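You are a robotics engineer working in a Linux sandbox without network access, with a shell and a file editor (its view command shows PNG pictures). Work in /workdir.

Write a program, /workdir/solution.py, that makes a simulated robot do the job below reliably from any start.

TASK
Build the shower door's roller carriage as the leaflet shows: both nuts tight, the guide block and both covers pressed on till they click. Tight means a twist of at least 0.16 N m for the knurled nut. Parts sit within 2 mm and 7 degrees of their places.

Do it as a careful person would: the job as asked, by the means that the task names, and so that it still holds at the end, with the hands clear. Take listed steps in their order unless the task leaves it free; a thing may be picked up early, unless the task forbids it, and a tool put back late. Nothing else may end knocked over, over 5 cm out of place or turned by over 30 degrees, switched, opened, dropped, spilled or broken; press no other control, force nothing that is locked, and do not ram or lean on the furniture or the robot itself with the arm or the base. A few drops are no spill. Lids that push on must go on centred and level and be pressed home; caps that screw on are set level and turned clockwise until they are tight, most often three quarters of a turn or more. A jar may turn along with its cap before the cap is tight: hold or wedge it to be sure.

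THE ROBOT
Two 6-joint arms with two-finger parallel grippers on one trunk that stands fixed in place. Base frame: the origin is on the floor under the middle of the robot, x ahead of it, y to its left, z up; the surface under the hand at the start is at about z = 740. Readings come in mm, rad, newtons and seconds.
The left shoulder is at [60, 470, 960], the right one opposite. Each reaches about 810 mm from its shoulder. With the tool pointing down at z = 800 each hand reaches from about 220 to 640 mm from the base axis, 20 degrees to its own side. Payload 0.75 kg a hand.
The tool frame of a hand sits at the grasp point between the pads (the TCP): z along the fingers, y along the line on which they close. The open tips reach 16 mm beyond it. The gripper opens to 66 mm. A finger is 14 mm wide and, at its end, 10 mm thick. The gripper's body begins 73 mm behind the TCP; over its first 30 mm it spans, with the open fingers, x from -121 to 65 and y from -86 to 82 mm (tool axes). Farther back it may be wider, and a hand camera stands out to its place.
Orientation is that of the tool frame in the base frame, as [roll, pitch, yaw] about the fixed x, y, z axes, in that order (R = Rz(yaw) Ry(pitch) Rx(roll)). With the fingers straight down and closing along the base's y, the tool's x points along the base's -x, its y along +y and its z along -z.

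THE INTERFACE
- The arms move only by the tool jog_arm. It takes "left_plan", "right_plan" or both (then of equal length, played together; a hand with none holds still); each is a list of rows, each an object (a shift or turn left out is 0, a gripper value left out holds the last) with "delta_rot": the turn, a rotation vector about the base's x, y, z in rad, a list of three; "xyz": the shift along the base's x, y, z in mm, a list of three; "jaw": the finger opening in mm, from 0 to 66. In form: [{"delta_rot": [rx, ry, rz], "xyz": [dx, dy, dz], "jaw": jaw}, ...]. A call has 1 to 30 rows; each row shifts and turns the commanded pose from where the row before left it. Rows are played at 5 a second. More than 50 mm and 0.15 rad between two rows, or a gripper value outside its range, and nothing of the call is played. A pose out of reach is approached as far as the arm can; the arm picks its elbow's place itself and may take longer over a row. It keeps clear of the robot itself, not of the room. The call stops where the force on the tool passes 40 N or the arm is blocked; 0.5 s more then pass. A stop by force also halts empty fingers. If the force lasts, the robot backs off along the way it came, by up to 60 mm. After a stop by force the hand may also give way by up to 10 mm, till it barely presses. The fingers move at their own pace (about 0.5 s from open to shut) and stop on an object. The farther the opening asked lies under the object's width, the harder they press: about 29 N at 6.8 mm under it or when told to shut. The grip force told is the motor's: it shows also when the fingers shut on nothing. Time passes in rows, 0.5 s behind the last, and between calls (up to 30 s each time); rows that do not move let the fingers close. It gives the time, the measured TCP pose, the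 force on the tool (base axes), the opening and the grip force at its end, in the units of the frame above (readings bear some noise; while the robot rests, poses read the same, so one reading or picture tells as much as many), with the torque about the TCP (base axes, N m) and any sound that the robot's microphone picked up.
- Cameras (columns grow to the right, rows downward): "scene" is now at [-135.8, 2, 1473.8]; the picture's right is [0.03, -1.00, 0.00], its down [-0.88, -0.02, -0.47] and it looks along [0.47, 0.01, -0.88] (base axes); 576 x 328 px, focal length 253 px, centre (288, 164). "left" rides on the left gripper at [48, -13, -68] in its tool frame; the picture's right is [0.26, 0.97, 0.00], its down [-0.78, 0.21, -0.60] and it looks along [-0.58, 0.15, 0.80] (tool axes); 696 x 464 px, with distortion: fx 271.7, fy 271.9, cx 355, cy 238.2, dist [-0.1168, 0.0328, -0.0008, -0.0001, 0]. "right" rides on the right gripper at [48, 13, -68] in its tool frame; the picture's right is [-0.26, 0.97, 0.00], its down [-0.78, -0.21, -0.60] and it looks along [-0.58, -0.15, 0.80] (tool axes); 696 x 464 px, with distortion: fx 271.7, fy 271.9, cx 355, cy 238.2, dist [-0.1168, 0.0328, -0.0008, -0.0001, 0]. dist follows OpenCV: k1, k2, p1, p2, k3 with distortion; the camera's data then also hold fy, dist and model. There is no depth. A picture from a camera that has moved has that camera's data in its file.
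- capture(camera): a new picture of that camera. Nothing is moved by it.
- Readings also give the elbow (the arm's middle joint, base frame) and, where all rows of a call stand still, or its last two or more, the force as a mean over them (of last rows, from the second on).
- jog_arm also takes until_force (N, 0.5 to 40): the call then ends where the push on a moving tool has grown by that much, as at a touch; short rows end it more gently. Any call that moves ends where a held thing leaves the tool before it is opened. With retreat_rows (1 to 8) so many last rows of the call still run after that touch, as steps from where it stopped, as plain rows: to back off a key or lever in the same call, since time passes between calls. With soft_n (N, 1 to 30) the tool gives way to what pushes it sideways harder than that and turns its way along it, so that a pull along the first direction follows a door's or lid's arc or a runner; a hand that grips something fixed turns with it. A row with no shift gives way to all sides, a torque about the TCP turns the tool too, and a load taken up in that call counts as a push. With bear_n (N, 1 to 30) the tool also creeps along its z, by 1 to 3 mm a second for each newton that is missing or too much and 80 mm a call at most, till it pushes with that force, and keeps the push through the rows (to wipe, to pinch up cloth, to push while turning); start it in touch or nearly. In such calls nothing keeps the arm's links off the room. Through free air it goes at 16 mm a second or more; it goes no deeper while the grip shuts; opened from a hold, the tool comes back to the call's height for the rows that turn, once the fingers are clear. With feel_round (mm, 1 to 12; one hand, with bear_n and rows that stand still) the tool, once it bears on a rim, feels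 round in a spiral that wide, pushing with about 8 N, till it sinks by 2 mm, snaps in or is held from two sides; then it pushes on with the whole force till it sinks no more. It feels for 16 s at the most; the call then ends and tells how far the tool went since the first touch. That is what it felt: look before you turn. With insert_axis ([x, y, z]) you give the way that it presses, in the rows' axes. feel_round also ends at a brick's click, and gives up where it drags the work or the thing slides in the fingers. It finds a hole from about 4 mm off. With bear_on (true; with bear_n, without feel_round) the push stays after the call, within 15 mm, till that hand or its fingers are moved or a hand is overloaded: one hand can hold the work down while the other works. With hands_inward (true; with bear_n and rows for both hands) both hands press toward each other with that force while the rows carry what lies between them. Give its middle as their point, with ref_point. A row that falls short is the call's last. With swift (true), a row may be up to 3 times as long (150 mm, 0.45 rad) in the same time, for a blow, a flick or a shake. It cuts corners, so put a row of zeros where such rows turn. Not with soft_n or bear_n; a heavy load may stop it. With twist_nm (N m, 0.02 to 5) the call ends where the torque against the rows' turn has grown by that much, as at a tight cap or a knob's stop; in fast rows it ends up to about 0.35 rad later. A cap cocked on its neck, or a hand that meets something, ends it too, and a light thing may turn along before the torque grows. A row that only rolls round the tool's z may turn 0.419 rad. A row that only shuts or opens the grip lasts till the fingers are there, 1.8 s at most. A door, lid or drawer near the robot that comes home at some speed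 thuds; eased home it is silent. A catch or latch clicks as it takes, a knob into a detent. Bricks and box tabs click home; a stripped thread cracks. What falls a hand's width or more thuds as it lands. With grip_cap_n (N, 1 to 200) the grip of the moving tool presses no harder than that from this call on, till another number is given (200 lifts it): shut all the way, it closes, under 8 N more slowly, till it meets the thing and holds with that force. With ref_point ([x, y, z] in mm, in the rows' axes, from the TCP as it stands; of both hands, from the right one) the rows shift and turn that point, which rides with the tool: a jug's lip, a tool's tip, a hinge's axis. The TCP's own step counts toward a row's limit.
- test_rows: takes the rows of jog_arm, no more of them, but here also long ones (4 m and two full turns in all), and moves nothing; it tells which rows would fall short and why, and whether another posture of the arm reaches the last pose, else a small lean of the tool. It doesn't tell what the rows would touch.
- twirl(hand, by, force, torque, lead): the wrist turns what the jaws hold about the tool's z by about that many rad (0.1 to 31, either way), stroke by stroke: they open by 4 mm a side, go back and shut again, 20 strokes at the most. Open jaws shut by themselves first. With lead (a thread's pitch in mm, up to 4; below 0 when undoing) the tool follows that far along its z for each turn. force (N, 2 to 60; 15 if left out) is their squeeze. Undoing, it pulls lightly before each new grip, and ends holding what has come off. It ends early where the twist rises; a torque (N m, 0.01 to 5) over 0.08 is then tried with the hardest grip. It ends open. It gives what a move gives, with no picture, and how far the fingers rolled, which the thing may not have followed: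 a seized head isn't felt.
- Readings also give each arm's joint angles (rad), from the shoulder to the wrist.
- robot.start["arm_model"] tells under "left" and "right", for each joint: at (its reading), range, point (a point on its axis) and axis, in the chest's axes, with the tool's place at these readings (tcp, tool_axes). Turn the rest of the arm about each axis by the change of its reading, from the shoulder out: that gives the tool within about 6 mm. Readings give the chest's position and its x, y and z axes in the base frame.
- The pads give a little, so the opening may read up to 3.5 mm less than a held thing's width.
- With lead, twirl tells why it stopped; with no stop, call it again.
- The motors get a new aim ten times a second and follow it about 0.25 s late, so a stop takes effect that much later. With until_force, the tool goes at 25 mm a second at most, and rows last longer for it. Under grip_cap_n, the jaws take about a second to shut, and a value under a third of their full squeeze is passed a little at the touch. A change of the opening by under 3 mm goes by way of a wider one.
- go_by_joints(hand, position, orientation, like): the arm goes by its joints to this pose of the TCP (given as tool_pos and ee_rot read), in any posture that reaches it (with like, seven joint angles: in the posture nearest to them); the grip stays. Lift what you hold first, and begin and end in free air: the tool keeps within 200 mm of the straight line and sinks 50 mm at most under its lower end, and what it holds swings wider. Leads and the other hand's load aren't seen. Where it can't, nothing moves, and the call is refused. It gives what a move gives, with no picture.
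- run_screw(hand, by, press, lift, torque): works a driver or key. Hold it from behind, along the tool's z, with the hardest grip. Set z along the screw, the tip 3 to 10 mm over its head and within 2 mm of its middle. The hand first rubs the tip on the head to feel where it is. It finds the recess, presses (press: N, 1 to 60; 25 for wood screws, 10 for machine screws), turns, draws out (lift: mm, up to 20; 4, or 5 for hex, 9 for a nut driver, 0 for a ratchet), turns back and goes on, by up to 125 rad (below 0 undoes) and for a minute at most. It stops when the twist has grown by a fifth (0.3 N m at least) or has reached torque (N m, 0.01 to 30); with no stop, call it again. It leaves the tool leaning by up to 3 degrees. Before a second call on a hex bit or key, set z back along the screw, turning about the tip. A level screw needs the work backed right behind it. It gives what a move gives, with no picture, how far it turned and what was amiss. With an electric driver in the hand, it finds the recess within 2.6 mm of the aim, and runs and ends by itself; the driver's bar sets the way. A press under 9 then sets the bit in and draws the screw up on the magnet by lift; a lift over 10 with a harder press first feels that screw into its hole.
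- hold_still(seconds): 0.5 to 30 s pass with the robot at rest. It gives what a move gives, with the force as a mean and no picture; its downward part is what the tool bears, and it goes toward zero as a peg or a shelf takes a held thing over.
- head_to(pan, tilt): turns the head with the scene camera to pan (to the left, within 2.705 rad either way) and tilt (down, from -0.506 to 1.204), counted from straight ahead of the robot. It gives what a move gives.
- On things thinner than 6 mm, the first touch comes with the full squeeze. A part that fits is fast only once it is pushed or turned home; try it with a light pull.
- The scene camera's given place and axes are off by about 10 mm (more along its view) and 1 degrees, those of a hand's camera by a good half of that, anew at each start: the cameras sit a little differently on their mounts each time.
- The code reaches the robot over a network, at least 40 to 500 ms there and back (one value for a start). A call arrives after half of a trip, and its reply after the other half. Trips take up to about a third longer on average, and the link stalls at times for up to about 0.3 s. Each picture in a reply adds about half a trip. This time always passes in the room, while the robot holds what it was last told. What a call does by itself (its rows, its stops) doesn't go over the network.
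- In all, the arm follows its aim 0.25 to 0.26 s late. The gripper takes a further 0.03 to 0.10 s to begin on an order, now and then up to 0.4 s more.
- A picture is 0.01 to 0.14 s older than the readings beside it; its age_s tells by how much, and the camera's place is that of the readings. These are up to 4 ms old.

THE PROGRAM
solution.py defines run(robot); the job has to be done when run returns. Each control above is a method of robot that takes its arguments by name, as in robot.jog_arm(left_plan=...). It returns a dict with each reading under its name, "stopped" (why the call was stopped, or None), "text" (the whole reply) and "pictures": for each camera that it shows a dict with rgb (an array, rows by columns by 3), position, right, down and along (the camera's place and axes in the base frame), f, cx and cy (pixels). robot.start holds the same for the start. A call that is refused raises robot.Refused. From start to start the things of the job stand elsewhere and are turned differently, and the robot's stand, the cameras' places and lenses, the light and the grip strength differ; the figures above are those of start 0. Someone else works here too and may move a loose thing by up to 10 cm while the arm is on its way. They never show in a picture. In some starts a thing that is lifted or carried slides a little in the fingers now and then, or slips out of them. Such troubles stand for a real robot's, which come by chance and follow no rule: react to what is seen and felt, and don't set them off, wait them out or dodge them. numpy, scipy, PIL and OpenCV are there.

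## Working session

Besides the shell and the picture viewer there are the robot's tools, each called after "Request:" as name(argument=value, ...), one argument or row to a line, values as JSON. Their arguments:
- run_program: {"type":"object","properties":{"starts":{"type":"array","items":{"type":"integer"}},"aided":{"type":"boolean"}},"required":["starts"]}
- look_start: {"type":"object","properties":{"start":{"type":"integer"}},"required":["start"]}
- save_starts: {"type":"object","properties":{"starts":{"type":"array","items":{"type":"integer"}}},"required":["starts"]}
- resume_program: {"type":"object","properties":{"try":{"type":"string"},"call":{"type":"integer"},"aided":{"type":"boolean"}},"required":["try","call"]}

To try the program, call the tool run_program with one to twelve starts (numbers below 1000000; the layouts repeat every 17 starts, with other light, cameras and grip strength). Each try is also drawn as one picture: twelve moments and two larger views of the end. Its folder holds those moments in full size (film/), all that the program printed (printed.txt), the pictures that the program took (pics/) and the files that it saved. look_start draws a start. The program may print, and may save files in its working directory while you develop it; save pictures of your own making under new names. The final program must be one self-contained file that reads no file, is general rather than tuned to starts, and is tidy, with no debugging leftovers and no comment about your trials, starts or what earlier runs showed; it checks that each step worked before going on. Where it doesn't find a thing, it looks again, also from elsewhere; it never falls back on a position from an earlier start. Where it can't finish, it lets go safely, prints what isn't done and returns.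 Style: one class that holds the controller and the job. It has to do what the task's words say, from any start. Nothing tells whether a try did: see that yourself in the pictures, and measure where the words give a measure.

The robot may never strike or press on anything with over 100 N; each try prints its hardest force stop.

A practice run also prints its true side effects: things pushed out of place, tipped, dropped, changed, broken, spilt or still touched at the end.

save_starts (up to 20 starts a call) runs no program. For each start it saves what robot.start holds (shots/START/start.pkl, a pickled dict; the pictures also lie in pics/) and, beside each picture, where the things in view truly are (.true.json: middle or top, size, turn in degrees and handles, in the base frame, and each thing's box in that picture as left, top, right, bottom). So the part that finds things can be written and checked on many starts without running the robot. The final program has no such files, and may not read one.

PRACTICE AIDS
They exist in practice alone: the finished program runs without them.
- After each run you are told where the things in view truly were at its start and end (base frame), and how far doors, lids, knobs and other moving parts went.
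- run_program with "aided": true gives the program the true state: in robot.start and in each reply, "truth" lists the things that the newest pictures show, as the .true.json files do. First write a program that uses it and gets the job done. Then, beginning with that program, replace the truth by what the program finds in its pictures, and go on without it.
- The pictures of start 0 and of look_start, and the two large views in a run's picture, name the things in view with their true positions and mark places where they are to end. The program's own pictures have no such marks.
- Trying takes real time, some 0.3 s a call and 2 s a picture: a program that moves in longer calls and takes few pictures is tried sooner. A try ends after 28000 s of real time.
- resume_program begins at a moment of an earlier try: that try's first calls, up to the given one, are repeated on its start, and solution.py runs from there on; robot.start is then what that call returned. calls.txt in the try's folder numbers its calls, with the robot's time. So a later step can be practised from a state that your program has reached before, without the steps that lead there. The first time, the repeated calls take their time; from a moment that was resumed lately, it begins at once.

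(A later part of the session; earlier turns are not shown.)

View /tmp/a.png

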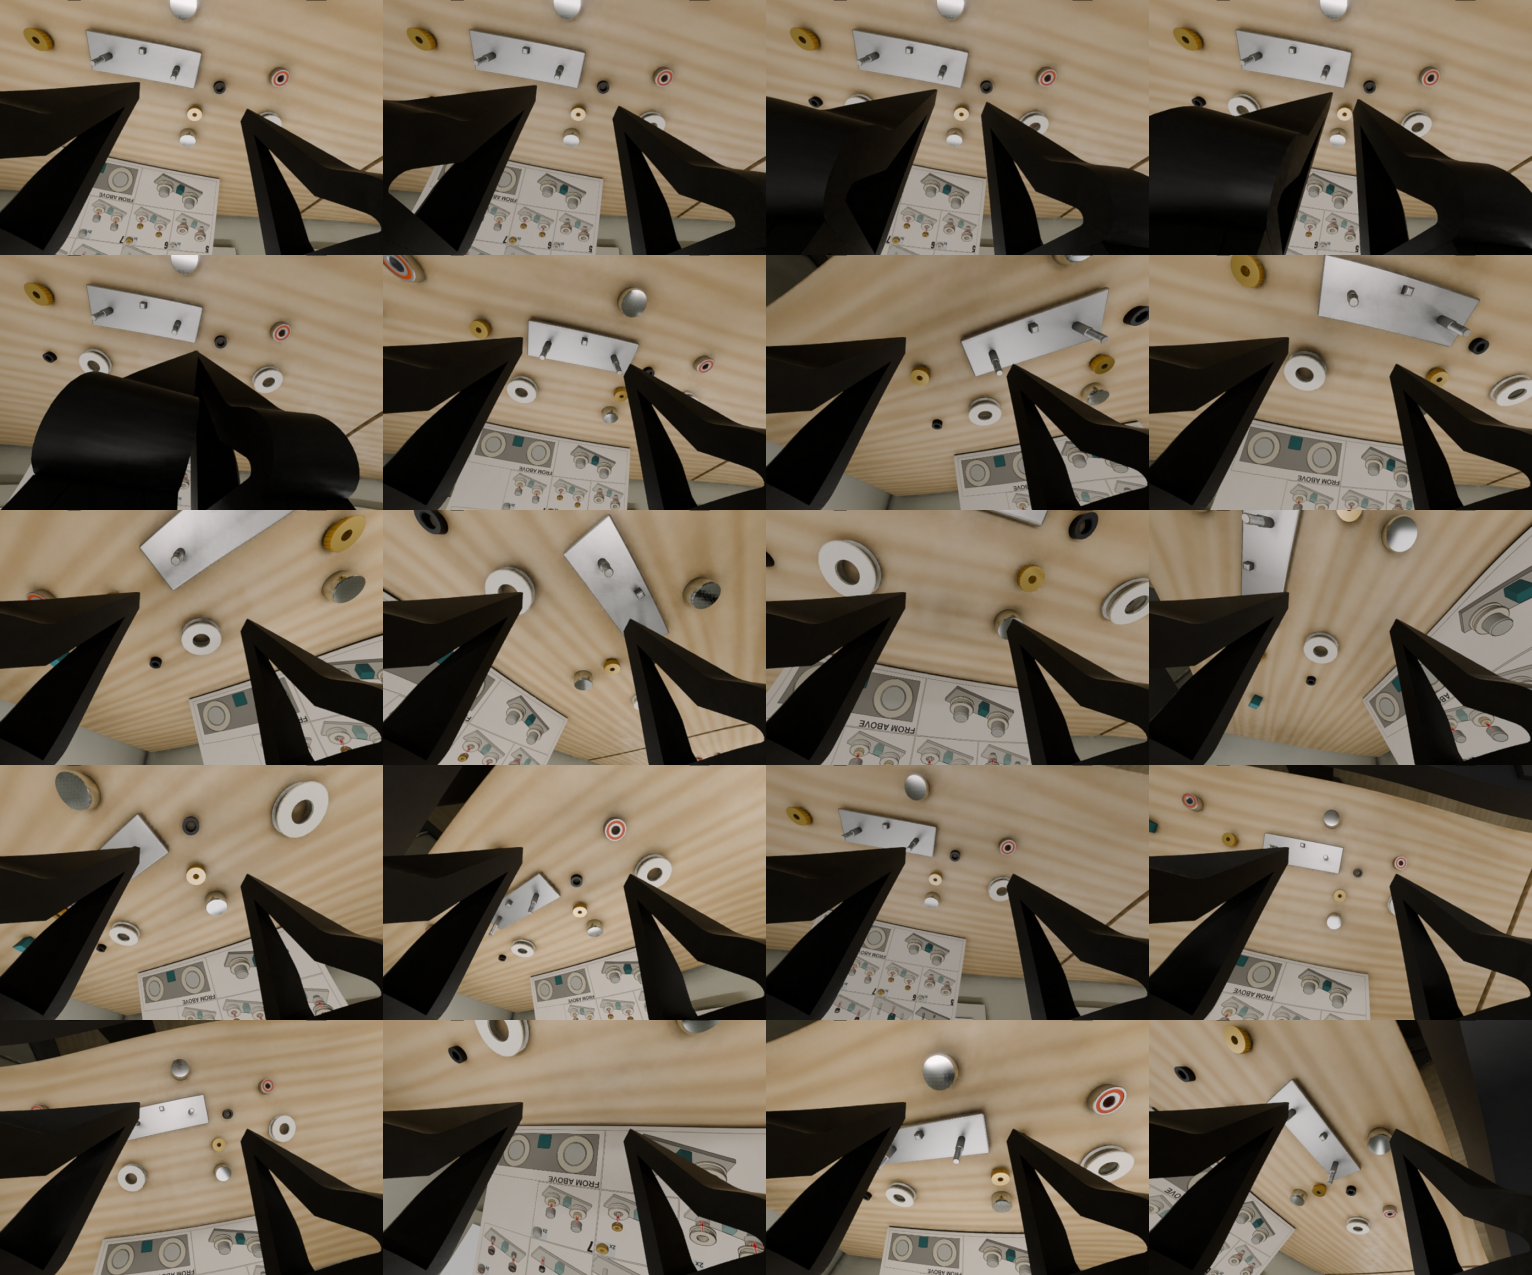

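```bash
cd /workdir/dev; cat > kin.py <<'E'
import numpy as np, pickle, glob, json, cv2
from scipy.spatial.transform import Rotation as Rot
np.set_printoptions(precision=2,suppress=True,linewidth=220)
def Rx(a): c,s=np.cos(a),np.sin(a); return np.array([[1,0,0],[0,c,-s],[0,s,c]])
def Ry(a): c,s=np.cos(a),np.sin(a); return np.array([[c,0,s],[0,1,0],[-s,0,c]])
def Rz(a): c,s=np.cos(a),np.sin(a); return np.array([[c,-s,0],[s,c,0],[0,0,1]])
def rpy(v): return Rz(v[2])@Ry(v[1])@Rx(v[0])
def rv(R): return Rot.from_matrix(R).as_rotvec()
def ex(w): return Rot.from_rotvec(w).as_matrix()
DOWN=np.diag([-1.,1,-1])
SG={'left':-1,'right':1}
def q6(h,j):
    j=np.array(j,float)[[0,1,3,4,5,6]]; return j*np.array([SG[h],1,1,SG[h],1,SG[h]])
def fk(h,q):
    S=np.array([60,-470*SG[h],960.]); A=Rz(q[0]); B=A@Ry(q[1]); C=B@Ry(q[2])
    R=C@Rz(q[3])@Ry(q[4])@Rz(q[5])
    return S+B@[60,0,300]+C@[0,0,300]+R@[0,0,199.8],R
def ik(h,p,R):
    S=np.array([60,-470*SG[h],960.]); w=p-R@[0,0,199.8]-S
    a=np.arctan2(w[1],w[0]); r=np.hypot(w[0],w[1]); d=np.hypot(r,w[2]); L=np.hypot(60,300); o=np.arctan2(60,300)
    e=np.arccos(np.clip((d*d-L*L-9e4)/(2*L*300),-1,1))
    u=np.arctan2(r,w[2])-np.arctan2(300*np.sin(e),L+300*np.cos(e))
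    q2=u-o; q3=e+o
    M=(Rz(a)@Ry(q2+q3)).T@R
    return np.array([a,q2,q3,np.arctan2(M[1,2],M[0,2]),np.arccos(M[2,2]),np.arctan2(M[2,1],-M[2,0])])
def load(run):
    st,log=pickle.load(open(f'/workdir/runs/{run}/log.pkl','rb'))
    fs=[f for f in sorted(glob.glob(f'/workdir/runs/{run}/pics/*.png')) if '/000_' not in f]
    caps=[d for d in log if d['kind']=='cap']
    assert len(fs)==len(caps),(len(fs),len(caps))
    last=st
    for d in log:
        if d['kind']=='cap': d['file']=fs.pop(0); d['read']=last
        else: last=d
    return st,log
E
python3 -c "
from kin import *
for run in ['004_start1','004_start11']:
  st,log=load(run)
  pq={}
  for d in log:
    if d['kind']=='move' and (d['n']<36 or 46<d['n']<80):
        h=d['hand'];p,R=d['cmd'][h]
        q=q6(h,d[h+'_joint angles']); pf,Rf=fk(h,q)
        qr=ik(h,np.array(d[h+'_tool_pos']),rpy(d[h+'_ee_rot'])); qc=ik(h,p,R)
        print(d['n'],h[0],'mv',np.round(qc-pq.get(h,qc),2),'err mrad',np.round((qr-qc)*1000),'fk',np.round(pf-d[h+'_tool_pos'],1),d['stopped'])
        pq[h]=qc
  print([d['text'][:200] for d in log if d['n']==35])
" | sed 's/  */ /g'
```

```text
1 r mv [0. 0. 0. 0. 0. 0.] err mrad [ -2. 11. -25. 14. 23. -6.] fk [ 0.4 0.4 -0.3] None
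2 l mv [0. 0. 0. 0. 0. 0.] err mrad [ 4. -14. 21. 3. -7. 5.] fk [-0.3 -0. -0.7] None
3 l mv [0. 0. 0. 0. 0. 0.] err mrad [ 4. -15. 21. 2. -9. 5.] fk [-0.1 -0.1 -0.3] None
5 l mv [0. 0. 0. 0. 0. 0.] err mrad [ 4. -11. 17. 2. -8. 4.] fk [ 0.1 -0.2 -0.5] None
7 l mv [0. 0. 0. 0. 0. 0.] err mrad [ 2. -11. 16. 5. -8. 4.] fk [ 0.1 -0.1 -0.4] None
9 l mv [0. 0. 0. 0. 0. 0.] err mrad [ 2. -10. 15. 5. -8. 4.] fk [ 0.6 -0.3 0.2] None
11 l mv [0. 0. 0. 0. 0. 0.] err mrad [ 1. -9. 14. 6. -6. 2.] fk [ 0.2 -0.5 -0. ] None
13 l mv [-0.17 0.2 -0.25 0. 0.05 -0.17] err mrad [ -1. -12. 19. 9. -10. -4.] fk [ 0. -0.2 0.3] None
15 l mv [-0.06 0.23 -0.27 0. 0.04 0.54] err mrad [ 2. -14. 27. 0. -13. -4.] fk [ 0.1 -0.1 -0.5] None
17 l mv [ 0.15 0.1 -0.19 0. 0.09 -0.45] err mrad [ -3. -8. 23. 8. -13. 4.] fk [ 0. 0.1 -0.9] None
19 l mv [0. 0. 0. 0. 0. 0.8] err mrad [ 3. -8. 24. -9. -15. 4.] fk [ 0.6 -0. -0.2] None
21 l mv [ 0. 0. 0. 0. 0. -1.5] err mrad [-3. 1. 7. 14. -1. -2.] fk [ 0. -0.3 -0.8] None
23 l mv [ 0.18 -0.04 0.05 0. -0. 0.88] err mrad [ -3. 36. 14. 5. -13. -5.] fk [-0. 0. -0.8] None
25 l mv [ 0.01 -0.06 0. 0. 0.06 1.41] err mrad [ 4. 45. -1. -15. 3. 3.] fk [-0.2 -0.9 0.1] None
27 l mv [ 0.06 -0.38 0.72 0. -0.34 -0.54] err mrad [ 2. 35. -7. -10. 6. 9.] fk [ 0. -0.4 -0.1] None
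29 l mv [-0.04 -0.3 0.35 0. -0.05 -0.04] err mrad [ 10. 23. -4. -10. 7. 13.] fk [ 0.3 0.1 -0.2] None
31 l mv [-0.1 0.03 -0.23 0. 0.2 -0.9 ] err mrad [ 1. -10. 11. 5. -5. -1.] fk [ 0. -0.4 0.3] None
33 l mv [ 0.19 0.56 -0.94 -0.33 0.77 0.12] err mrad [-2. 1. -2. 6. -2. -0.] fk [ 0.1 -0.1 -0.5] None
35 l mv [-0.2 0.48 -0.72 0.22 0.35 0.52] err mrad [ 88. -192. 293. -118. -139. -256.] fk [ 0.5 0.1 -0.1] None
47 r mv [ 0.57 0.44 -0.28 0. -0.16 0.57] err mrad [ -3. -25. 16. 6. 5. -6.] fk [ 0.4 0.2 -0.4] None
48 r mv [0. 0. 0. 0. 0. 0.] err mrad [ -3. -23. 13. 6. 7. -6.] fk [ 0.5 0.2 -0.1] None
50 r mv [0. 0. 0. 0. 0. 0.] err mrad [ -1. -24. 12. 2. 4. -0.] fk [ 0.3 0.3 -0.3] None
52 r mv [0. 0. 0. 0. 0. 0.] err mrad [ -1. -23. 12. 7. 0. -2.] fk [0.5 0.6 0.4] None
54 r mv [0. 0. 0. 0. 0. 0.] err mrad [ -1. -23. 11. 3. -3. 2.] fk [ 0.3 0.3 -0. ] None
56 r mv [0. 0. 0. 0. 0. 0.] err mrad [ -1. -22. 12. 3. -4. 2.] fk [0.4 0.3 0.2] None
58 r mv [ 0.17 0.2 -0.25 0. 0.05 0.17] err mrad [ -1. -19. 18. 1. -11. -3.] fk [-0.1 0.2 -0.6] None
60 r mv [ 0.06 0.23 -0.27 0. 0.04 -0.54] err mrad [ -5. -22. 22. 14. -5. -5.] fk [-0.1 0.5 0.4] None
62 r mv [-0.15 0.1 -0.19 0. 0.09 0.45] err mrad [ 5. -18. 17. -2. -5. 4.] fk [ 0.1 0.3 -0.5] None
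64 r mv [ 0. 0. 0. 0. 0. -0.8] err mrad [ -2. -15. 16. 18. -1. -8.] fk [0.4 0.3 0.1] None
66 r mv [0. 0. 0. 0. 0. 1.5] err mrad [ 5. -12. 20. -14. -8. 2.] fk [ 0.6 -0.3 -0.4] None
68 r mv [-0.18 -0.04 0.05 0. -0. -0.88] err mrad [ 2. 19. 21. 4. -15. 4.] fk [ 0.8 -0.3 0. ] None
70 r mv [-0.01 -0.06 0. 0. 0.06 -1.41] err mrad [ -8. 49. -24. 24. 34. -7.] fk [ 0.7 -0.3 0.1] None
72 r mv [-0.06 -0.38 0.72 0. -0.34 0.54] err mrad [-12. 19. -10. 27. 22. -27.] fk [ 0.1 0.3 -0.3] None
74 r mv [ 0.04 -0.3 0.35 0. -0.05 0.04] err mrad [-13. 12. -18. 27. 26. -23.] fk [ 0.3 0.1 -0.1] None
76 r mv [ 0.1 0.03 -0.23 0. 0.2 0.9 ] err mrad [ -2. -23. 5. 4. 7. -2.] fk [ 0.3 0.1 -0.3] None
78 r mv [-0.19 0.56 -0.94 0.33 0.77 -0.12] err mrad [ 0. -15. 10. 3. -10. 4.] fk [ 0. 0.3 -0.2] None
['clock: 51.9\nleft_tool_pos: [382.2, 110.5, 970.8]\nleft_ee_rot: [-3.138, -0.496, 2.749]\nleft_contact_force: [-13.7, 11.5, -3.4]\nleft_moment: [-0.23, -0.16, 0.07]\nleft_width: 65.7\nleft_grip_force: 0.0\nle']
1 r mv [0. 0. 0. 0. 0. 0.] err mrad [ 3. 16. -18. 6. 8. 3.] fk [-0.2 -0.2 -0.3] None
2 l mv [0. 0. 0. 0. 0. 0.] err mrad [ 6. -19. -1. -1. 3. 8.] fk [ 0.3 -0.5 -0.2] None
3 l mv [0. 0. 0. 0. 0. 0.] err mrad [ 6. -18. 1. -1. 2. 10.] fk [ 0.4 -0.7 0.4] None
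5 l mv [0. 0. 0. 0. 0. 0.] err mrad [ 3. -17. 2. 4. 1. 4.] fk [ 0.3 -0.2 -0.3] None
7 l mv [0. 0. 0. 0. 0. 0.] err mrad [ 3. -17. 3. 0. 0. 3.] fk [ 0.1 0.2 -0.5] None
9 l mv [0. 0. 0. 0. 0. 0.] err mrad [ 2. -17. 5. 5. -1. -2.] fk [ 0.6 0.2 -0.5] None
11 l mv [0. 0. 0. 0. 0. 0.] err mrad [ 1. -16. 3. 3. 2. -3.] fk [ 0.4 -0.2 -0.3] None
13 l mv [-0.17 0.2 -0.25 0. 0.05 -0.17] err mrad [ -3. -14. 17. 6. -7. -6.] fk [-0.2 -0.2 -0.3] None
15 l mv [-0.06 0.23 -0.27 0. 0.04 0.54] err mrad [ 6. -21. 38. -4. -22. -1.] fk [ 0.1 -0.2 -0.2] None
17 l mv [ 0.15 0.1 -0.19 0. 0.09 -0.45] err mrad [ -4. -13. 22. 3. -9. -0.] fk [ 0.4 0.2 -0.6] None
19 l mv [0. 0. 0. 0. 0. 0.8] err mrad [ 2. -14. 24. -11. -9. 2.] fk [ 0.4 -0.4 -0.3] None
21 l mv [ 0. 0. 0. 0. 0. -1.5] err mrad [ -5. -3. 6. 17. 2. -12.] fk [ 0.1 -0.4 0.4] None
23 l mv [ 0.18 -0.04 0.05 0. -0. 0.88] err mrad [ -2. 27. 14. 3. -14. -9.] fk [-0.2 -0.4 -0.6] None
25 l mv [ 0.01 -0.06 0. 0. 0.06 1.41] err mrad [ 5. 45. -15. -20. 24. 9.] fk [ 0.3 -0.3 -0. ] None
27 l mv [ 0.06 -0.38 0.72 0. -0.34 -0.54] err mrad [ 5. 26. -10. -16. 16. 15.] fk [ 0.4 -0.3 0.3] None
29 l mv [-0.04 -0.3 0.35 0. -0.05 -0.04] err mrad [ 11. 18. -15. -17. 16. 16.] fk [ 0.2 -0.2 -0.2] None
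31 l mv [-0.1 0.03 -0.23 0. 0.2 -0.9 ] err mrad [ 3. -17. 11. -2. -0. 2.] fk [ 0.2 -0.4 0.2] None
33 l mv [ 0.19 0.56 -0.94 -0.33 0.77 0.12] err mrad [ -3. -8. 12. 3. -10. -5.] fk [0.5 0.3 0.1] None
35 l mv [-0.2 0.48 -0.72 0.22 0.35 0.52] err mrad [ 87. -200. 306. -119. -144. -249.] fk [ 0.3 -0.5 -0.4] None
47 r mv [ 0.57 0.44 -0.28 0. -0.16 0.57] err mrad [ 2. -11. 6. -1. 6. 3.] fk [-0.2 0.8 -0.2] None
48 r mv [0. 0. 0. 0. 0. 0.] err mrad [ 2. -11. 5. -1. 4. 1.] fk [-0.3 0.5 -0.2] None
50 r mv [0. 0. 0. 0. 0. 0.] err mrad [ 2. -10. 3. 0. 2. 0.] fk [-0.1 0.6 -0.3] None
52 r mv [0. 0. 0. 0. 0. 0.] err mrad [ 2. -9. 2. 0. 3. 0.] fk [-0.2 0.5 -0.3] None
54 r mv [0. 0. 0. 0. 0. 0.] err mrad [ 3. -9. 0. -2. 3. 2.] fk [ 0.4 0.2 -0. ] None
56 r mv [0. 0. 0. 0. 0. 0.] err mrad [ 3. -8. -2. -2. 4. 2.] fk [ 0.6 0.3 -0.4] None
58 r mv [ 0.17 0.2 -0.25 0. 0.05 0.17] err mrad [ 2. -9. 9. -4. 0. 2.] fk [ 0.3 -0.3 -0.3] None
60 r mv [ 0.06 0.23 -0.27 0. 0.04 -0.54] err mrad [ -6. -15. 25. 3. -17. -1.] fk [ 0.2 0.2 -0.3] None
62 r mv [-0.15 0.1 -0.19 0. 0.09 0.45] err mrad [ 1. -10. 18. -5. -9. -4.] fk [-0.2 0.6 0.1] None
64 r mv [ 0. 0. 0. 0. 0. -0.8] err mrad [-3. -9. 13. 14. -5. -6.] fk [ 0.1 0.3 -0.5] None
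66 r mv [0. 0. 0. 0. 0. 1.5] err mrad [ 4. -2. 3. -15. 3. -3.] fk [ 0. 0.1 -1. ] None
68 r mv [-0.18 -0.04 0.05 0. -0. -0.88] err mrad [ 2. 34. 1. -2. -8. 6.] fk [-0. 0.5 -0.1] None
70 r mv [-0.01 -0.06 0. 0. 0.06 -1.41] err mrad [ -6. 49. -27. 22. 30. -5.] fk [ 0.3 -0.4 -0.9] None
72 r mv [-0.06 -0.38 0.72 0. -0.34 0.54] err mrad [ -8. 29. -17. 19. 16. -13.] fk [ 0.2 -0.2 -0.5] None
74 r mv [ 0.04 -0.3 0.35 0. -0.05 0.04] err mrad [-11. 17. -18. 17. 19. -16.] fk [0.5 0.7 0.6] None
76 r mv [ 0.1 0.03 -0.23 0. 0.2 0.9 ] err mrad [ -2. -12. 5. -1. 0. -2.] fk [0.3 0.6 0.3] None
78 r mv [-0.19 0.56 -0.94 0.33 0.77 -0.12] err mrad [ 1. -5. -1. -1. -1. 8.] fk [ 0.5 -0.3 -0.1] None
['clock: 40.8\nleft_tool_pos: [380.9, 110.5, 971.5]\nleft_ee_rot: [-3.133, -0.497, 2.74]\nleft_contact_force: [-16.2, 16.7, -3.3]\nleft_moment: [-0.17, -0.13, 0.02]\nleft_width: 65.8\nleft_grip_force: 0.0\nlef']
```

```bash
cd /workdir; cat > dev/base.py <<'E'
import numpy as np, time, pickle
from scipy.spatial.transform import Rotation as Rot
def Rx(a): c,s=np.cos(a),np.sin(a); return np.array([[1,0,0],[0,c,-s],[0,s,c]])
def Ry(a): c,s=np.cos(a),np.sin(a); return np.array([[c,0,s],[0,1,0],[-s,0,c]])
def Rz(a): c,s=np.cos(a),np.sin(a); return np.array([[c,-s,0],[s,c,0],[0,0,1]])
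def rpy(v): return Rz(v[2])@Ry(v[1])@Rx(v[0])
def rv(R): return Rot.from_matrix(R).as_rotvec()
def ex(w): return Rot.from_rotvec(w).as_matrix()
DOWN=np.diag([-1.,1,-1])
SG={'left':-1,'right':1}
def fk(h,q):
    S=np.array([60,-470*SG[h],960.]); A=Rz(q[0]); B=A@Ry(q[1]); C=B@Ry(q[2])
    R=C@Rz(q[3])@Ry(q[4])@Rz(q[5])
    return S+B@[60,0,300]+C@[0,0,300]+R@[0,0,199.8],R
def ik(h,p,R):
    S=np.array([60,-470*SG[h],960.]); w=p-R@[0,0,199.8]-S
    a=np.arctan2(w[1],w[0]); r=np.hypot(w[0],w[1]); d=np.hypot(r,w[2]); L=np.hypot(60,300); o=np.arctan2(60,300)
    e=np.arccos(np.clip((d*d-L*L-9e4)/(2*L*300),-1,1))
    u=np.arctan2(r,w[2])-np.arctan2(300*np.sin(e),L+300*np.cos(e))
    q2=u-o; q3=e+o
    M=(Rz(a)@Ry(q2+q3)).T@R
    return np.array([a,q2,q3,np.arctan2(M[1,2],M[0,2]),np.arccos(M[2,2]),np.arctan2(M[2,1],-M[2,0])])
class X:
    def __init__(s,robot):
        s.r=robot; s.last=robot.start; s.log=[]; s.n=0; s.tag=''
        s.cmd={h:(np.array(s.last[h+'_tool_pos'],float),rpy(s.last[h+'_ee_rot'])) for h in('left','right')}
    def pose(s,h): return np.array(s.last[h+'_tool_pos'],float),rpy(s.last[h+'_ee_rot'])
    def rec(s,kind,o,**k):
        s.n+=1
        d={a:b for a,b in o.items() if a not in('pictures',)}
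        d['pics']={c:{a:b for a,b in p.items() if a!='rgb'} for c,p in o['pictures'].items()}
        d.update(kind=kind,n=s.n,tag=s.tag,cmd={h:(a.copy(),b.copy()) for h,(a,b) in s.cmd.items()},**k); s.log.append(d)
    def path(s,h,poses,jaw=None,still=0,step=30,**k):
        p0,R0=s.cmd[h]; rows=[]
        for p,R in poses:
            d=np.array(p)-p0; w=rv(R@R0.T)
            n=int(max(1,np.ceil(np.linalg.norm(d)/step),np.ceil(np.linalg.norm(w)/0.12)))
            rows+=[{'xyz':list(d/n),'delta_rot':list(w/n)} for _ in range(n)]
            p0,R0=np.array(p,float),R
        rows+=[{'xyz':[0,0,0]} for _ in range(still)]
        if jaw is not None:
            for r in rows: r['jaw']=jaw
        o=s.r.jog_arm(**{h+'_plan':rows},**k)
        s.cmd[h]=(p0,R0); s.last=o; s.rec('move',o,hand=h)
        return o
    def move(s,h,p,R,**k): return s.path(h,[(p,R)],**k)
    def cap(s,h):
        o=s.r.capture(camera=h); s.rec('cap',o,hand=h); return o
    def save(s):
        pickle.dump((dict((k,v) for k,v in s.r.start.items() if k!='pictures'),s.log),open('log.pkl','wb'))
E
cat dev/base.py > solution.py; cat >> solution.py <<'E'
def run(robot):
    x=X(robot); h='left'
    x.move('right',[350,-380,1000],DOWN)
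    P=np.array([300,60,870.]); x.move(h,P+[0,0,30],DOWN); x.move(h,P,DOWN)
    x.tag='creep'
    for i in range(6):
        o=robot.hold_still(seconds=3); x.last=o; x.rec('move',o,hand=h)
    q0=ik(h,P,DOWN); x.cap(h)
    for j,st in enumerate([.003,.008,.008,.006,.006,.006]):
        x.tag=f'j{j}'; q=q0.copy()
        for i,sg in enumerate([1]*7+[-1]*14+[1]*7):
            q[j]+=sg*st; x.move(h,*fk(h,q))
            if i%2==0: x.cap(h)
    x.tag='dither'
    D=np.array([.008,.04,.03,.02,.02,.015])
    for k,off in enumerate([(40,0,30),(-40,30,0),(0,-40,30),(0,60,-10),(30,30,60),(0,0,40)]):
        x.move(h,P+off,DOWN); x.move(h,P,DOWN)
        amp=[1.2,-1,.8,-.6,.4,-.2,0] if k<3 else [1.2,1.2,-1,-1,.8,.8,-.6,-.6,.4,.4,-.2,-.2,0]
        x.path(h,[fk(h,q0+a*D*[1,1,-1,1,1,1]) for a in amp]); x.cap(h)
    x.tag='close'
    for t in robot.start['truth']:
        c=np.array(t['centre'])
        if c[1]>100:
            x.move(h,[c[0],c[1],860],DOWN); x.move(h,[c[0]+10,c[1],800],DOWN); x.cap(h); x.move(h,[c[0],c[1],860],DOWN)
    x.move(h,[300,60,900],DOWN)
    for a in (0.5,0.75):
        x.move(h,[270,72,840],Ry(-a)@DOWN); x.cap(h)
        x.move(h,[310,110,840],Ry(-a)@DOWN); x.cap(h)
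    x.move(h,[300,200,900],DOWN)
    x.move(h,[350,300,1000],DOWN)
    h='right'
    x.move(h,[339,-249,860],DOWN); x.move(h,[349,-249,800],DOWN); x.cap(h); x.move(h,[339,-249,860],DOWN)
    x.save()
E
```

```text
(no output)
```

Request:
run_program(
  starts=[1],
  aided=true,
)

```text
start 1: the program ran to its end; ended at 319 s after 325 calls; force stops 0; side effects: none; picture: runs/005_start1/film.png
truly, at the start (base frame, mm): carriage plate middle [346.0, 72.0, 768.0], turned -92.0 degrees; spacer ring middle [368.0, 197.0, 745.0], turned -56.0 degrees; ball bearing middle [330.0, 288.0, 747.0], turned -4.0 degrees; grooved wheel middle [423.0, 309.0, 749.0], turned 89.0 degrees; spacer ring middle [452.0, -120.0, 745.0], turned -106.0 degrees; ball bearing middle [279.0, -164.0, 747.0], turned -153.0 degrees; grooved wheel middle [449.0, -24.0, 749.0], turned 105.0 degrees; knurled nut middle [341.0, -85.0, 747.0], turned 151.0 degrees; axle cover middle [267.0, 123.0, 750.0], turned 144.0 degrees; knurled nut middle [424.0, 165.0, 747.0], turned -2.0 degrees; axle cover middle [484.0, 162.0, 750.0], turned 137.0 degrees; guide block middle [339.0, -249.0, 753.0], turned -110.0 degrees; leaflet middle [697.0, 54.0, 873.0], turned -96.0 degrees
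truly, at the end (base frame, mm): carriage plate middle [346.0, 72.0, 768.0], turned -92.0 degrees; spacer ring middle [368.0, 197.0, 745.0], turned -56.0 degrees; ball bearing middle [330.0, 288.0, 747.0], turned -4.0 degrees; grooved wheel middle [423.0, 309.0, 749.0], turned 89.0 degrees; spacer ring middle [452.0, -120.0, 745.0], turned -106.0 degrees; ball bearing middle [279.0, -164.0, 747.0], turned -153.0 degrees; grooved wheel middle [449.0, -24.0, 749.0], turned 105.0 degrees; knurled nut middle [341.0, -85.0, 747.0], turned 151.0 degrees; axle cover middle [267.0, 123.0, 750.0], turned 144.0 degrees; knurled nut middle [424.0, 165.0, 747.0], turned -2.0 degrees; axle cover middle [484.0, 162.0, 750.0], turned 137.0 degrees; guide block middle [339.0, -249.0, 753.0], turned -110.0 degrees; leaflet middle [697.0, 54.0, 873.0], turned -96.0 degrees
```

```bash
cd /workdir/dev; python3 -c "
from kin import *
st,log=load('005_start1')
h='left'; q0=ik(h,np.array([300,60,870.]),DOWN)
out={}
for d in log:
    if d['kind']=='move' and d['tag'] not in ('','close'):
        p,R=d['cmd'][h]
        qr=ik(h,np.array(d[h+'_tool_pos']),rpy(d[h+'_ee_rot'])); qc=ik(h,p,R)
        if d['tag'][0]=='j':
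            j=int(d['tag'][1]); out.setdefault(j,[]).append('%d:%.0f'%(round((qc-q0)[j]*1000),(qr-q0)[j]*1000))
        elif d['tag']=='creep' or np.abs(qc-q0).max()<1e-4: print(d['tag'],d['clock'],np.round((qr-qc)*1000).astype(int),np.round(d[h+'_tool_pos']-p,1),d[h+'_contact_force'])
for j in out: print(j,' '.join(out[j]))
ims=[cv2.imread(d['file']) for d in log if d['kind']=='cap' and d['tag']=='close']
print(len(ims))
a=[cv2.resize(i[20:300,200:520],None,fx=1.2,fy=1.2,interpolation=cv2.INTER_CUBIC) for i in ims[:6]+ims[10:]]
a+=[a[0]*0]
cv2.imwrite('/tmp/a.png',np.vstack([np.hstack(a[:4]),np.hstack(a[4:8])]))
ims=[i[::-1,::-1] for i in ims[6:10]]
cv2.imwrite('/tmp/b.png',np.vstack([np.hstack(ims[:2]),np.hstack(ims[2:])]))
"
```

```text
creep 10.7 [ 1 -7  4  2  1  4] [0.4 1.  2.4] [1.0, -0.3, 3.8]
creep 14.4 [ 1 -7  6  2 -1  3] [0.1 1.3 1.6] [-1.1, 1.4, 4.0]
creep 18.2 [ 1 -5  6  3 -1  3] [0.  1.5 0.7] [-0.7, 1.8, 2.2]
creep 22.0 [ 0 -4  6  4  0  2] [-0.1  1.7  0.2] [-1.7, 1.9, 2.0]
creep 25.8 [ 0 -3  6  4 -1  2] [ 0.   1.8 -0.1] [-0.6, 2.9, 1.8]
creep 29.6 [ 0 -2  6  5  0  1] [-0.1  1.9 -0.5] [0.7, 0.9, 1.8]
dither 237.0 [ 3 30 -3  6  2 -1] [  0.9   3.3 -13.4] [6.0, -10.6, -1.7]
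dither 239.2 [ 0 18 15  7 -5 -4] [ -1.8   5.6 -12.7] [-0.6, 0.6, -1.9]
dither 242.0 [ -9 -12  25   9 -13 -14] [-4.6  2.4 -1.1] [-6.6, 10.4, -0.1]
dither 244.2 [-2 14  9  5 -7 -5] [-1.5  2.2 -9.1] [3.4, -6.3, 0.3]
dither 247.0 [ -7  34   5   6  -2 -11] [ -4.4   2.8 -17.3] [7.3, -14.2, -2.6]
dither 249.2 [-1 17 14  9 -3 -6] [ -1.7   5.3 -11.6] [2.2, -3.8, -2.4]
dither 252.4 [  3 -10  22   7 -12   0] [ 0.2  4.7 -1.3] [-5.5, 10.9, 0.6]
dither 255.8 [ -2  16  17   4 -14  -5] [ -2.4   3.7 -12.3] [3.8, -7.2, -1.3]
dither 259.0 [ -2 -16  14   7  -5  -5] [-0.6  1.9  3.9] [1.9, -0.4, 4.1]
dither 262.4 [-2 14 13  6 -7 -3] [-1.7  3.7 -9.9] [1.2, -1.7, -1.6]
dither 265.2 [-2 -9  3  9  2 -6] [0.2 0.8 3.3] [0.2, -2.2, 4.8]
dither 268.7 [ -3  11  16   7 -11  -4] [-2.2  3.6 -9.7] [-0.6, 1.1, -1.7]
0 3:-0 6:2 9:3 12:8 15:10 18:13 21:17 18:17 15:17 12:14 9:11 6:8 3:6 0:4 -3:-1 -6:-3 -9:-6 -12:-11 -15:-12 -18:-17 -21:-20 -18:-20 -15:-20 -12:-15 -9:-11 -6:-9 -3:-5 0:-2
1 8:1 16:6 24:13 32:22 40:31 48:36 56:40 48:41 40:41 32:40 24:40 16:40 8:37 0:34 -8:27 -16:18 -24:10 -32:2 -40:-7 -48:-13 -56:-21 -48:-22 -40:-22 -32:-23 -24:-23 -16:-22 -8:-15 0:-12
2 8:18 16:24 24:32 32:44 40:47 48:55 56:65 48:63 40:57 32:51 24:47 16:33 8:27 0:22 -8:13 -16:9 -24:-5 -32:-12 -40:-19 -48:-35 -56:-36 -48:-35 -40:-29 -32:-20 -24:-12 -16:-8 -8:-0 0:9
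3 6:8 12:14 18:23 24:28 30:36 36:45 42:44 36:44 30:44 24:37 18:29 12:20 6:19 0:14 -6:4 -12:4 -18:-7 -24:-12 -30:-21 -36:-26 -42:-34 -36:-35 -30:-23 -24:-15 -18:-15 -12:-8 -6:3 0:3
4 6:-2 12:-1 18:1 24:12 30:14 36:24 42:32 36:35 30:27 24:15 18:10 12:10 6:5 0:3 -6:-6 -12:-8 -18:-21 -24:-21 -30:-28 -36:-32 -42:-48 -36:-48 -30:-37 -24:-37 -18:-31 -12:-23 -6:-19 0:-10
5 6:-2 12:1 18:0 24:19 30:19 36:24 42:29 36:29 30:31 24:24 18:17 12:14 6:7 0:0 -6:-6 -12:-12 -18:-19 -24:-24 -30:-30 -36:-36 -42:-36 -36:-35 -30:-35 -24:-33 -18:-30 -12:-24 -6:-16 0:-10
11
```

View /tmp/a.png

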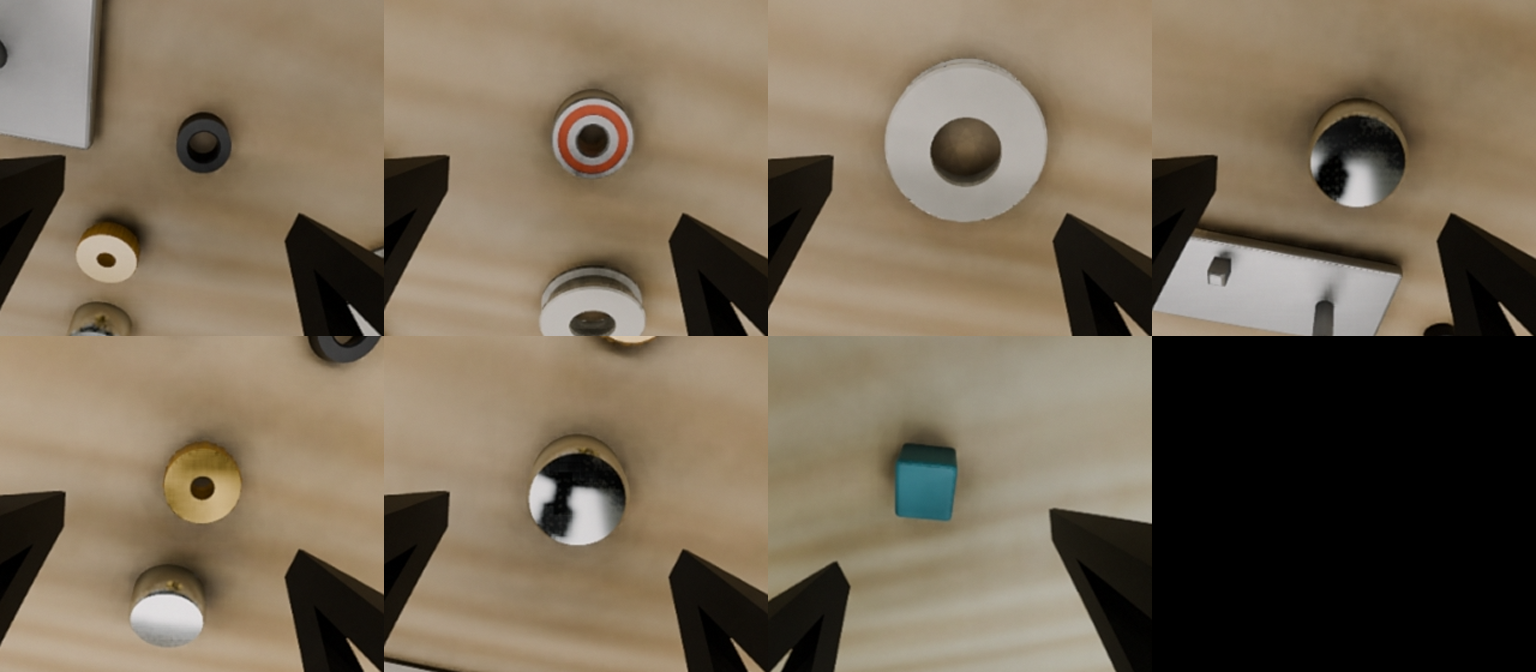

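View /tmp/b.png

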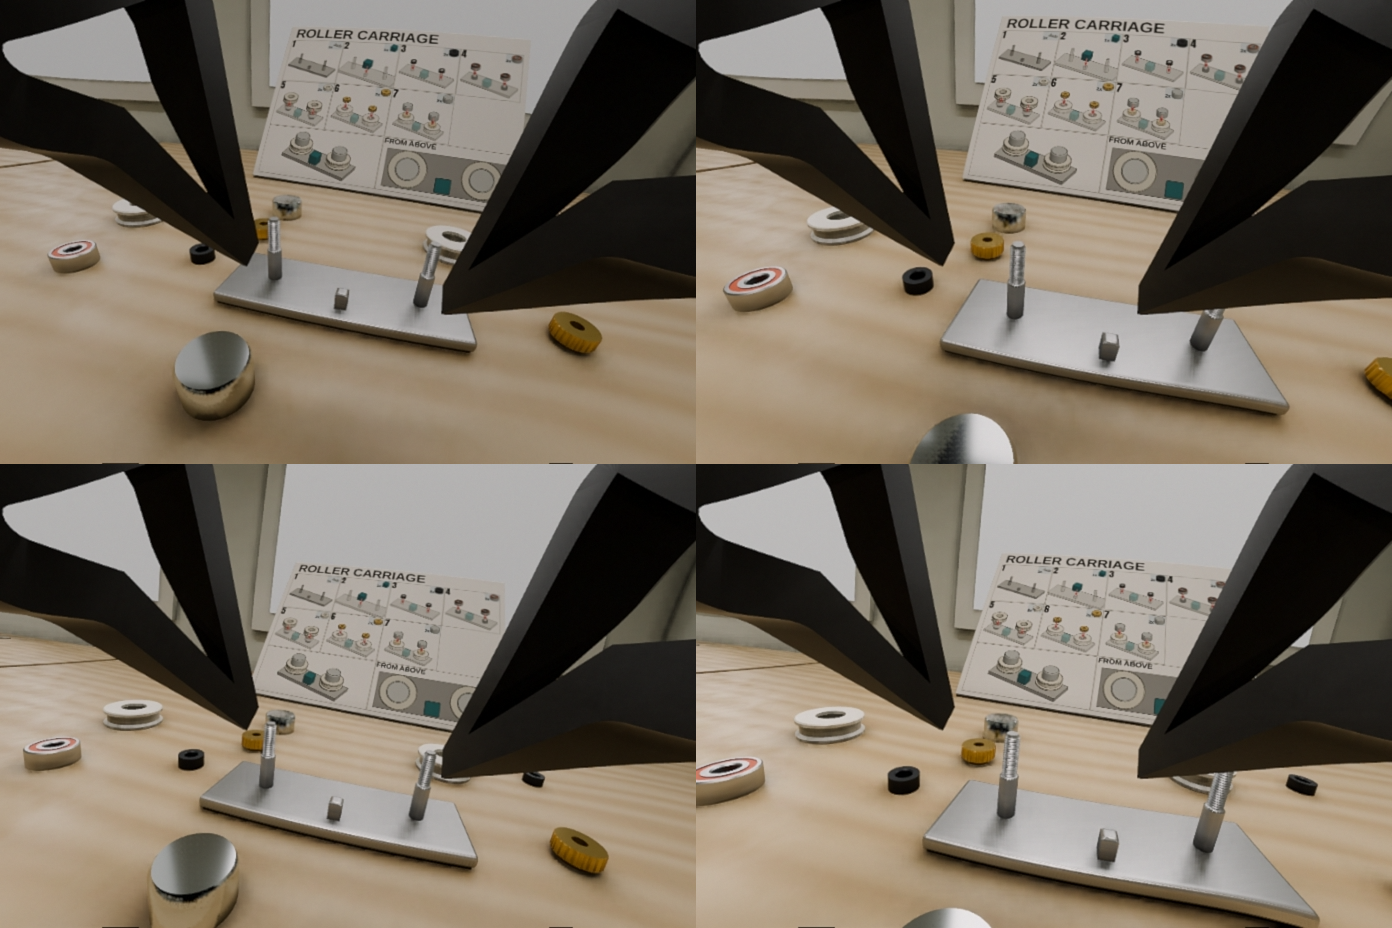

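```bash
cd /workdir/dev; python3 -c "
from kin import *
for s in range(0,17,2):
    d=pickle.load(open(f'../shots/{s}/start.pkl','rb'))
    o=[]
    for h in ('left','right'):
        p=np.array(d[h+'_tool_pos']);R=rpy(d[h+'_ee_rot']);c=d['pictures'][h]
        Rc=np.column_stack([c['right'],c['down'],c['along']])
        o.append((R.T@(c['position']-p),np.degrees(Rot.from_matrix(R.T@Rc).as_euler('ZYX')),c['f'],c['cy'],c['dist'][0]))
    print(s,*o[0],*o[1])
st,log=load('005_start1')
ims=[cv2.imread(d['file']) for d in log if d['kind']=='cap' and d['tag']=='close']
cv2.imwrite('/tmp/a.png',cv2.resize(ims[9][::-1,::-1][250:440,200:600],None,fx=3.5,fy=3.5,interpolation=cv2.INTER_CUBIC))
"
```

```text
0 [ 47.36 -13.62 -67.06] [ 75.17   0.07 -36.7 ] 271.7 238.2 -0.1168 [ 47.66  11.67 -68.79] [104.84   0.08 -36.69] 271.7 238.2 -0.1168
2 [ 47.39 -11.6  -67.18] [ 75.15  -0.08 -36.68] 271.7 238.2 -0.1168 [ 47.16  13.48 -68.99] [104.82  -0.02 -36.74] 271.7 238.2 -0.1168
4 [ 48.28 -13.33 -67.45] [ 75.13  -0.07 -36.66] 271.7 238.2 -0.1168 [ 49.14  12.44 -68.27] [104.78  -0.07 -36.62] 271.7 238.2 -0.1168
6 [ 48.52 -11.6  -67.14] [ 75.17   0.02 -36.59] 271.7 238.2 -0.1168 [ 48.12  13.41 -68.63] [104.8   -0.02 -36.54] 271.7 238.2 -0.1168
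8 [ 46.25 -13.06 -67.12] [ 75.11  -0.09 -36.66] 271.7 238.2 -0.1168 [ 46.4   11.74 -69.01] [104.76   0.01 -36.66] 271.7 238.2 -0.1168
10 [ 46.4  -12.09 -67.33] [ 75.13   0.06 -36.64] 271.7 238.2 -0.1168 [ 46.72  12.85 -68.66] [104.79   0.02 -36.58] 271.7 238.2 -0.1168
12 [ 47.76 -11.68 -67.22] [ 75.11  -0.14 -36.66] 271.7 238.2 -0.1168 [ 47.79  13.73 -69.09] [104.93  -0.01 -36.73] 271.7 238.2 -0.1168
14 [ 46.04 -12.36 -67.21] [ 75.27   0.03 -36.66] 271.7 238.2 -0.1168 [ 46.54  12.17 -69.17] [104.85   0.04 -36.75] 271.7 238.2 -0.1168
16 [ 47.25 -13.53 -67.76] [ 75.22  -0.06 -36.61] 271.7 238.2 -0.1168 [ 43.56  10.83 -63.64] [104.8    0.   -36.62] 271.7 238.2 -0.1168
```

View /tmp/a.png

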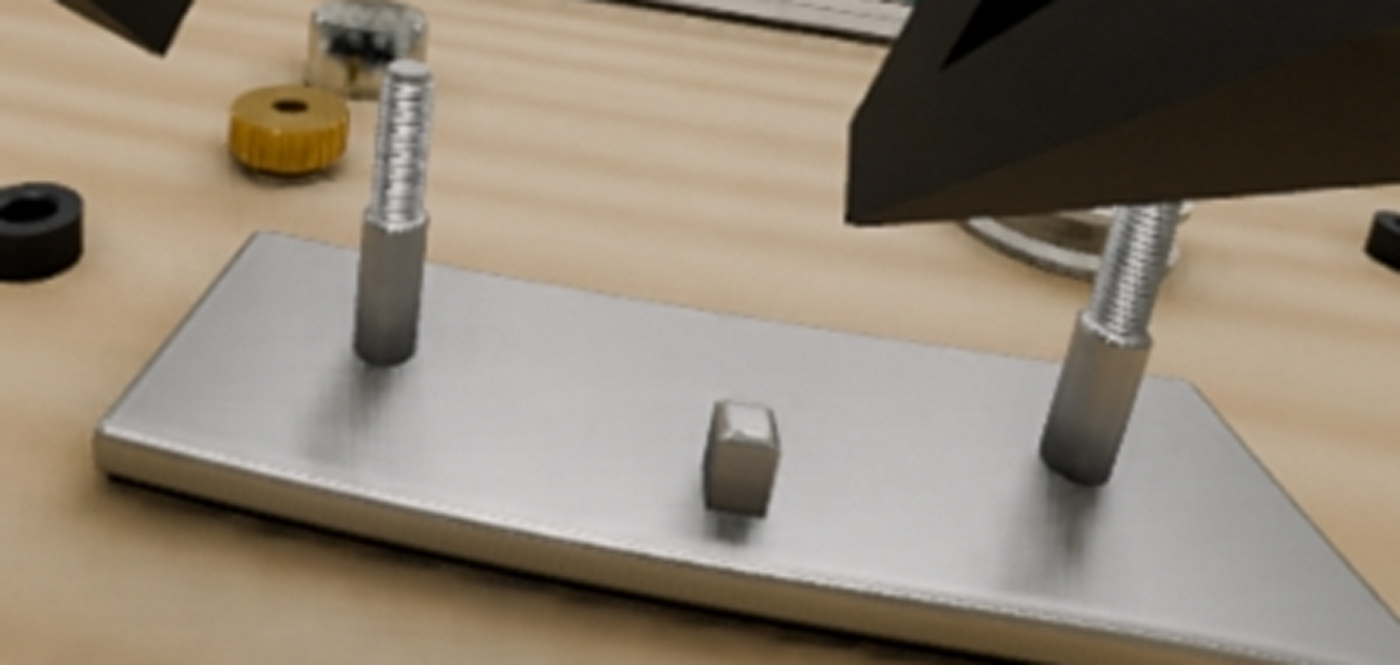

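```bash
cd /workdir/dev; python3 -c "
from kin import *
st,log=load('004_start11')
caps=[d for d in log if d['kind']=='cap']
g=lambda f:((cv2.imread(f)/255.)**.5*255).astype(np.uint8)
ims=[g(caps[i]['file']) for i in (0,2,21,24)]
cv2.imwrite('/tmp/a.png',np.vstack([np.hstack(ims[:2]),np.hstack(ims[2:])]))
"
```

```text
(no output)
```

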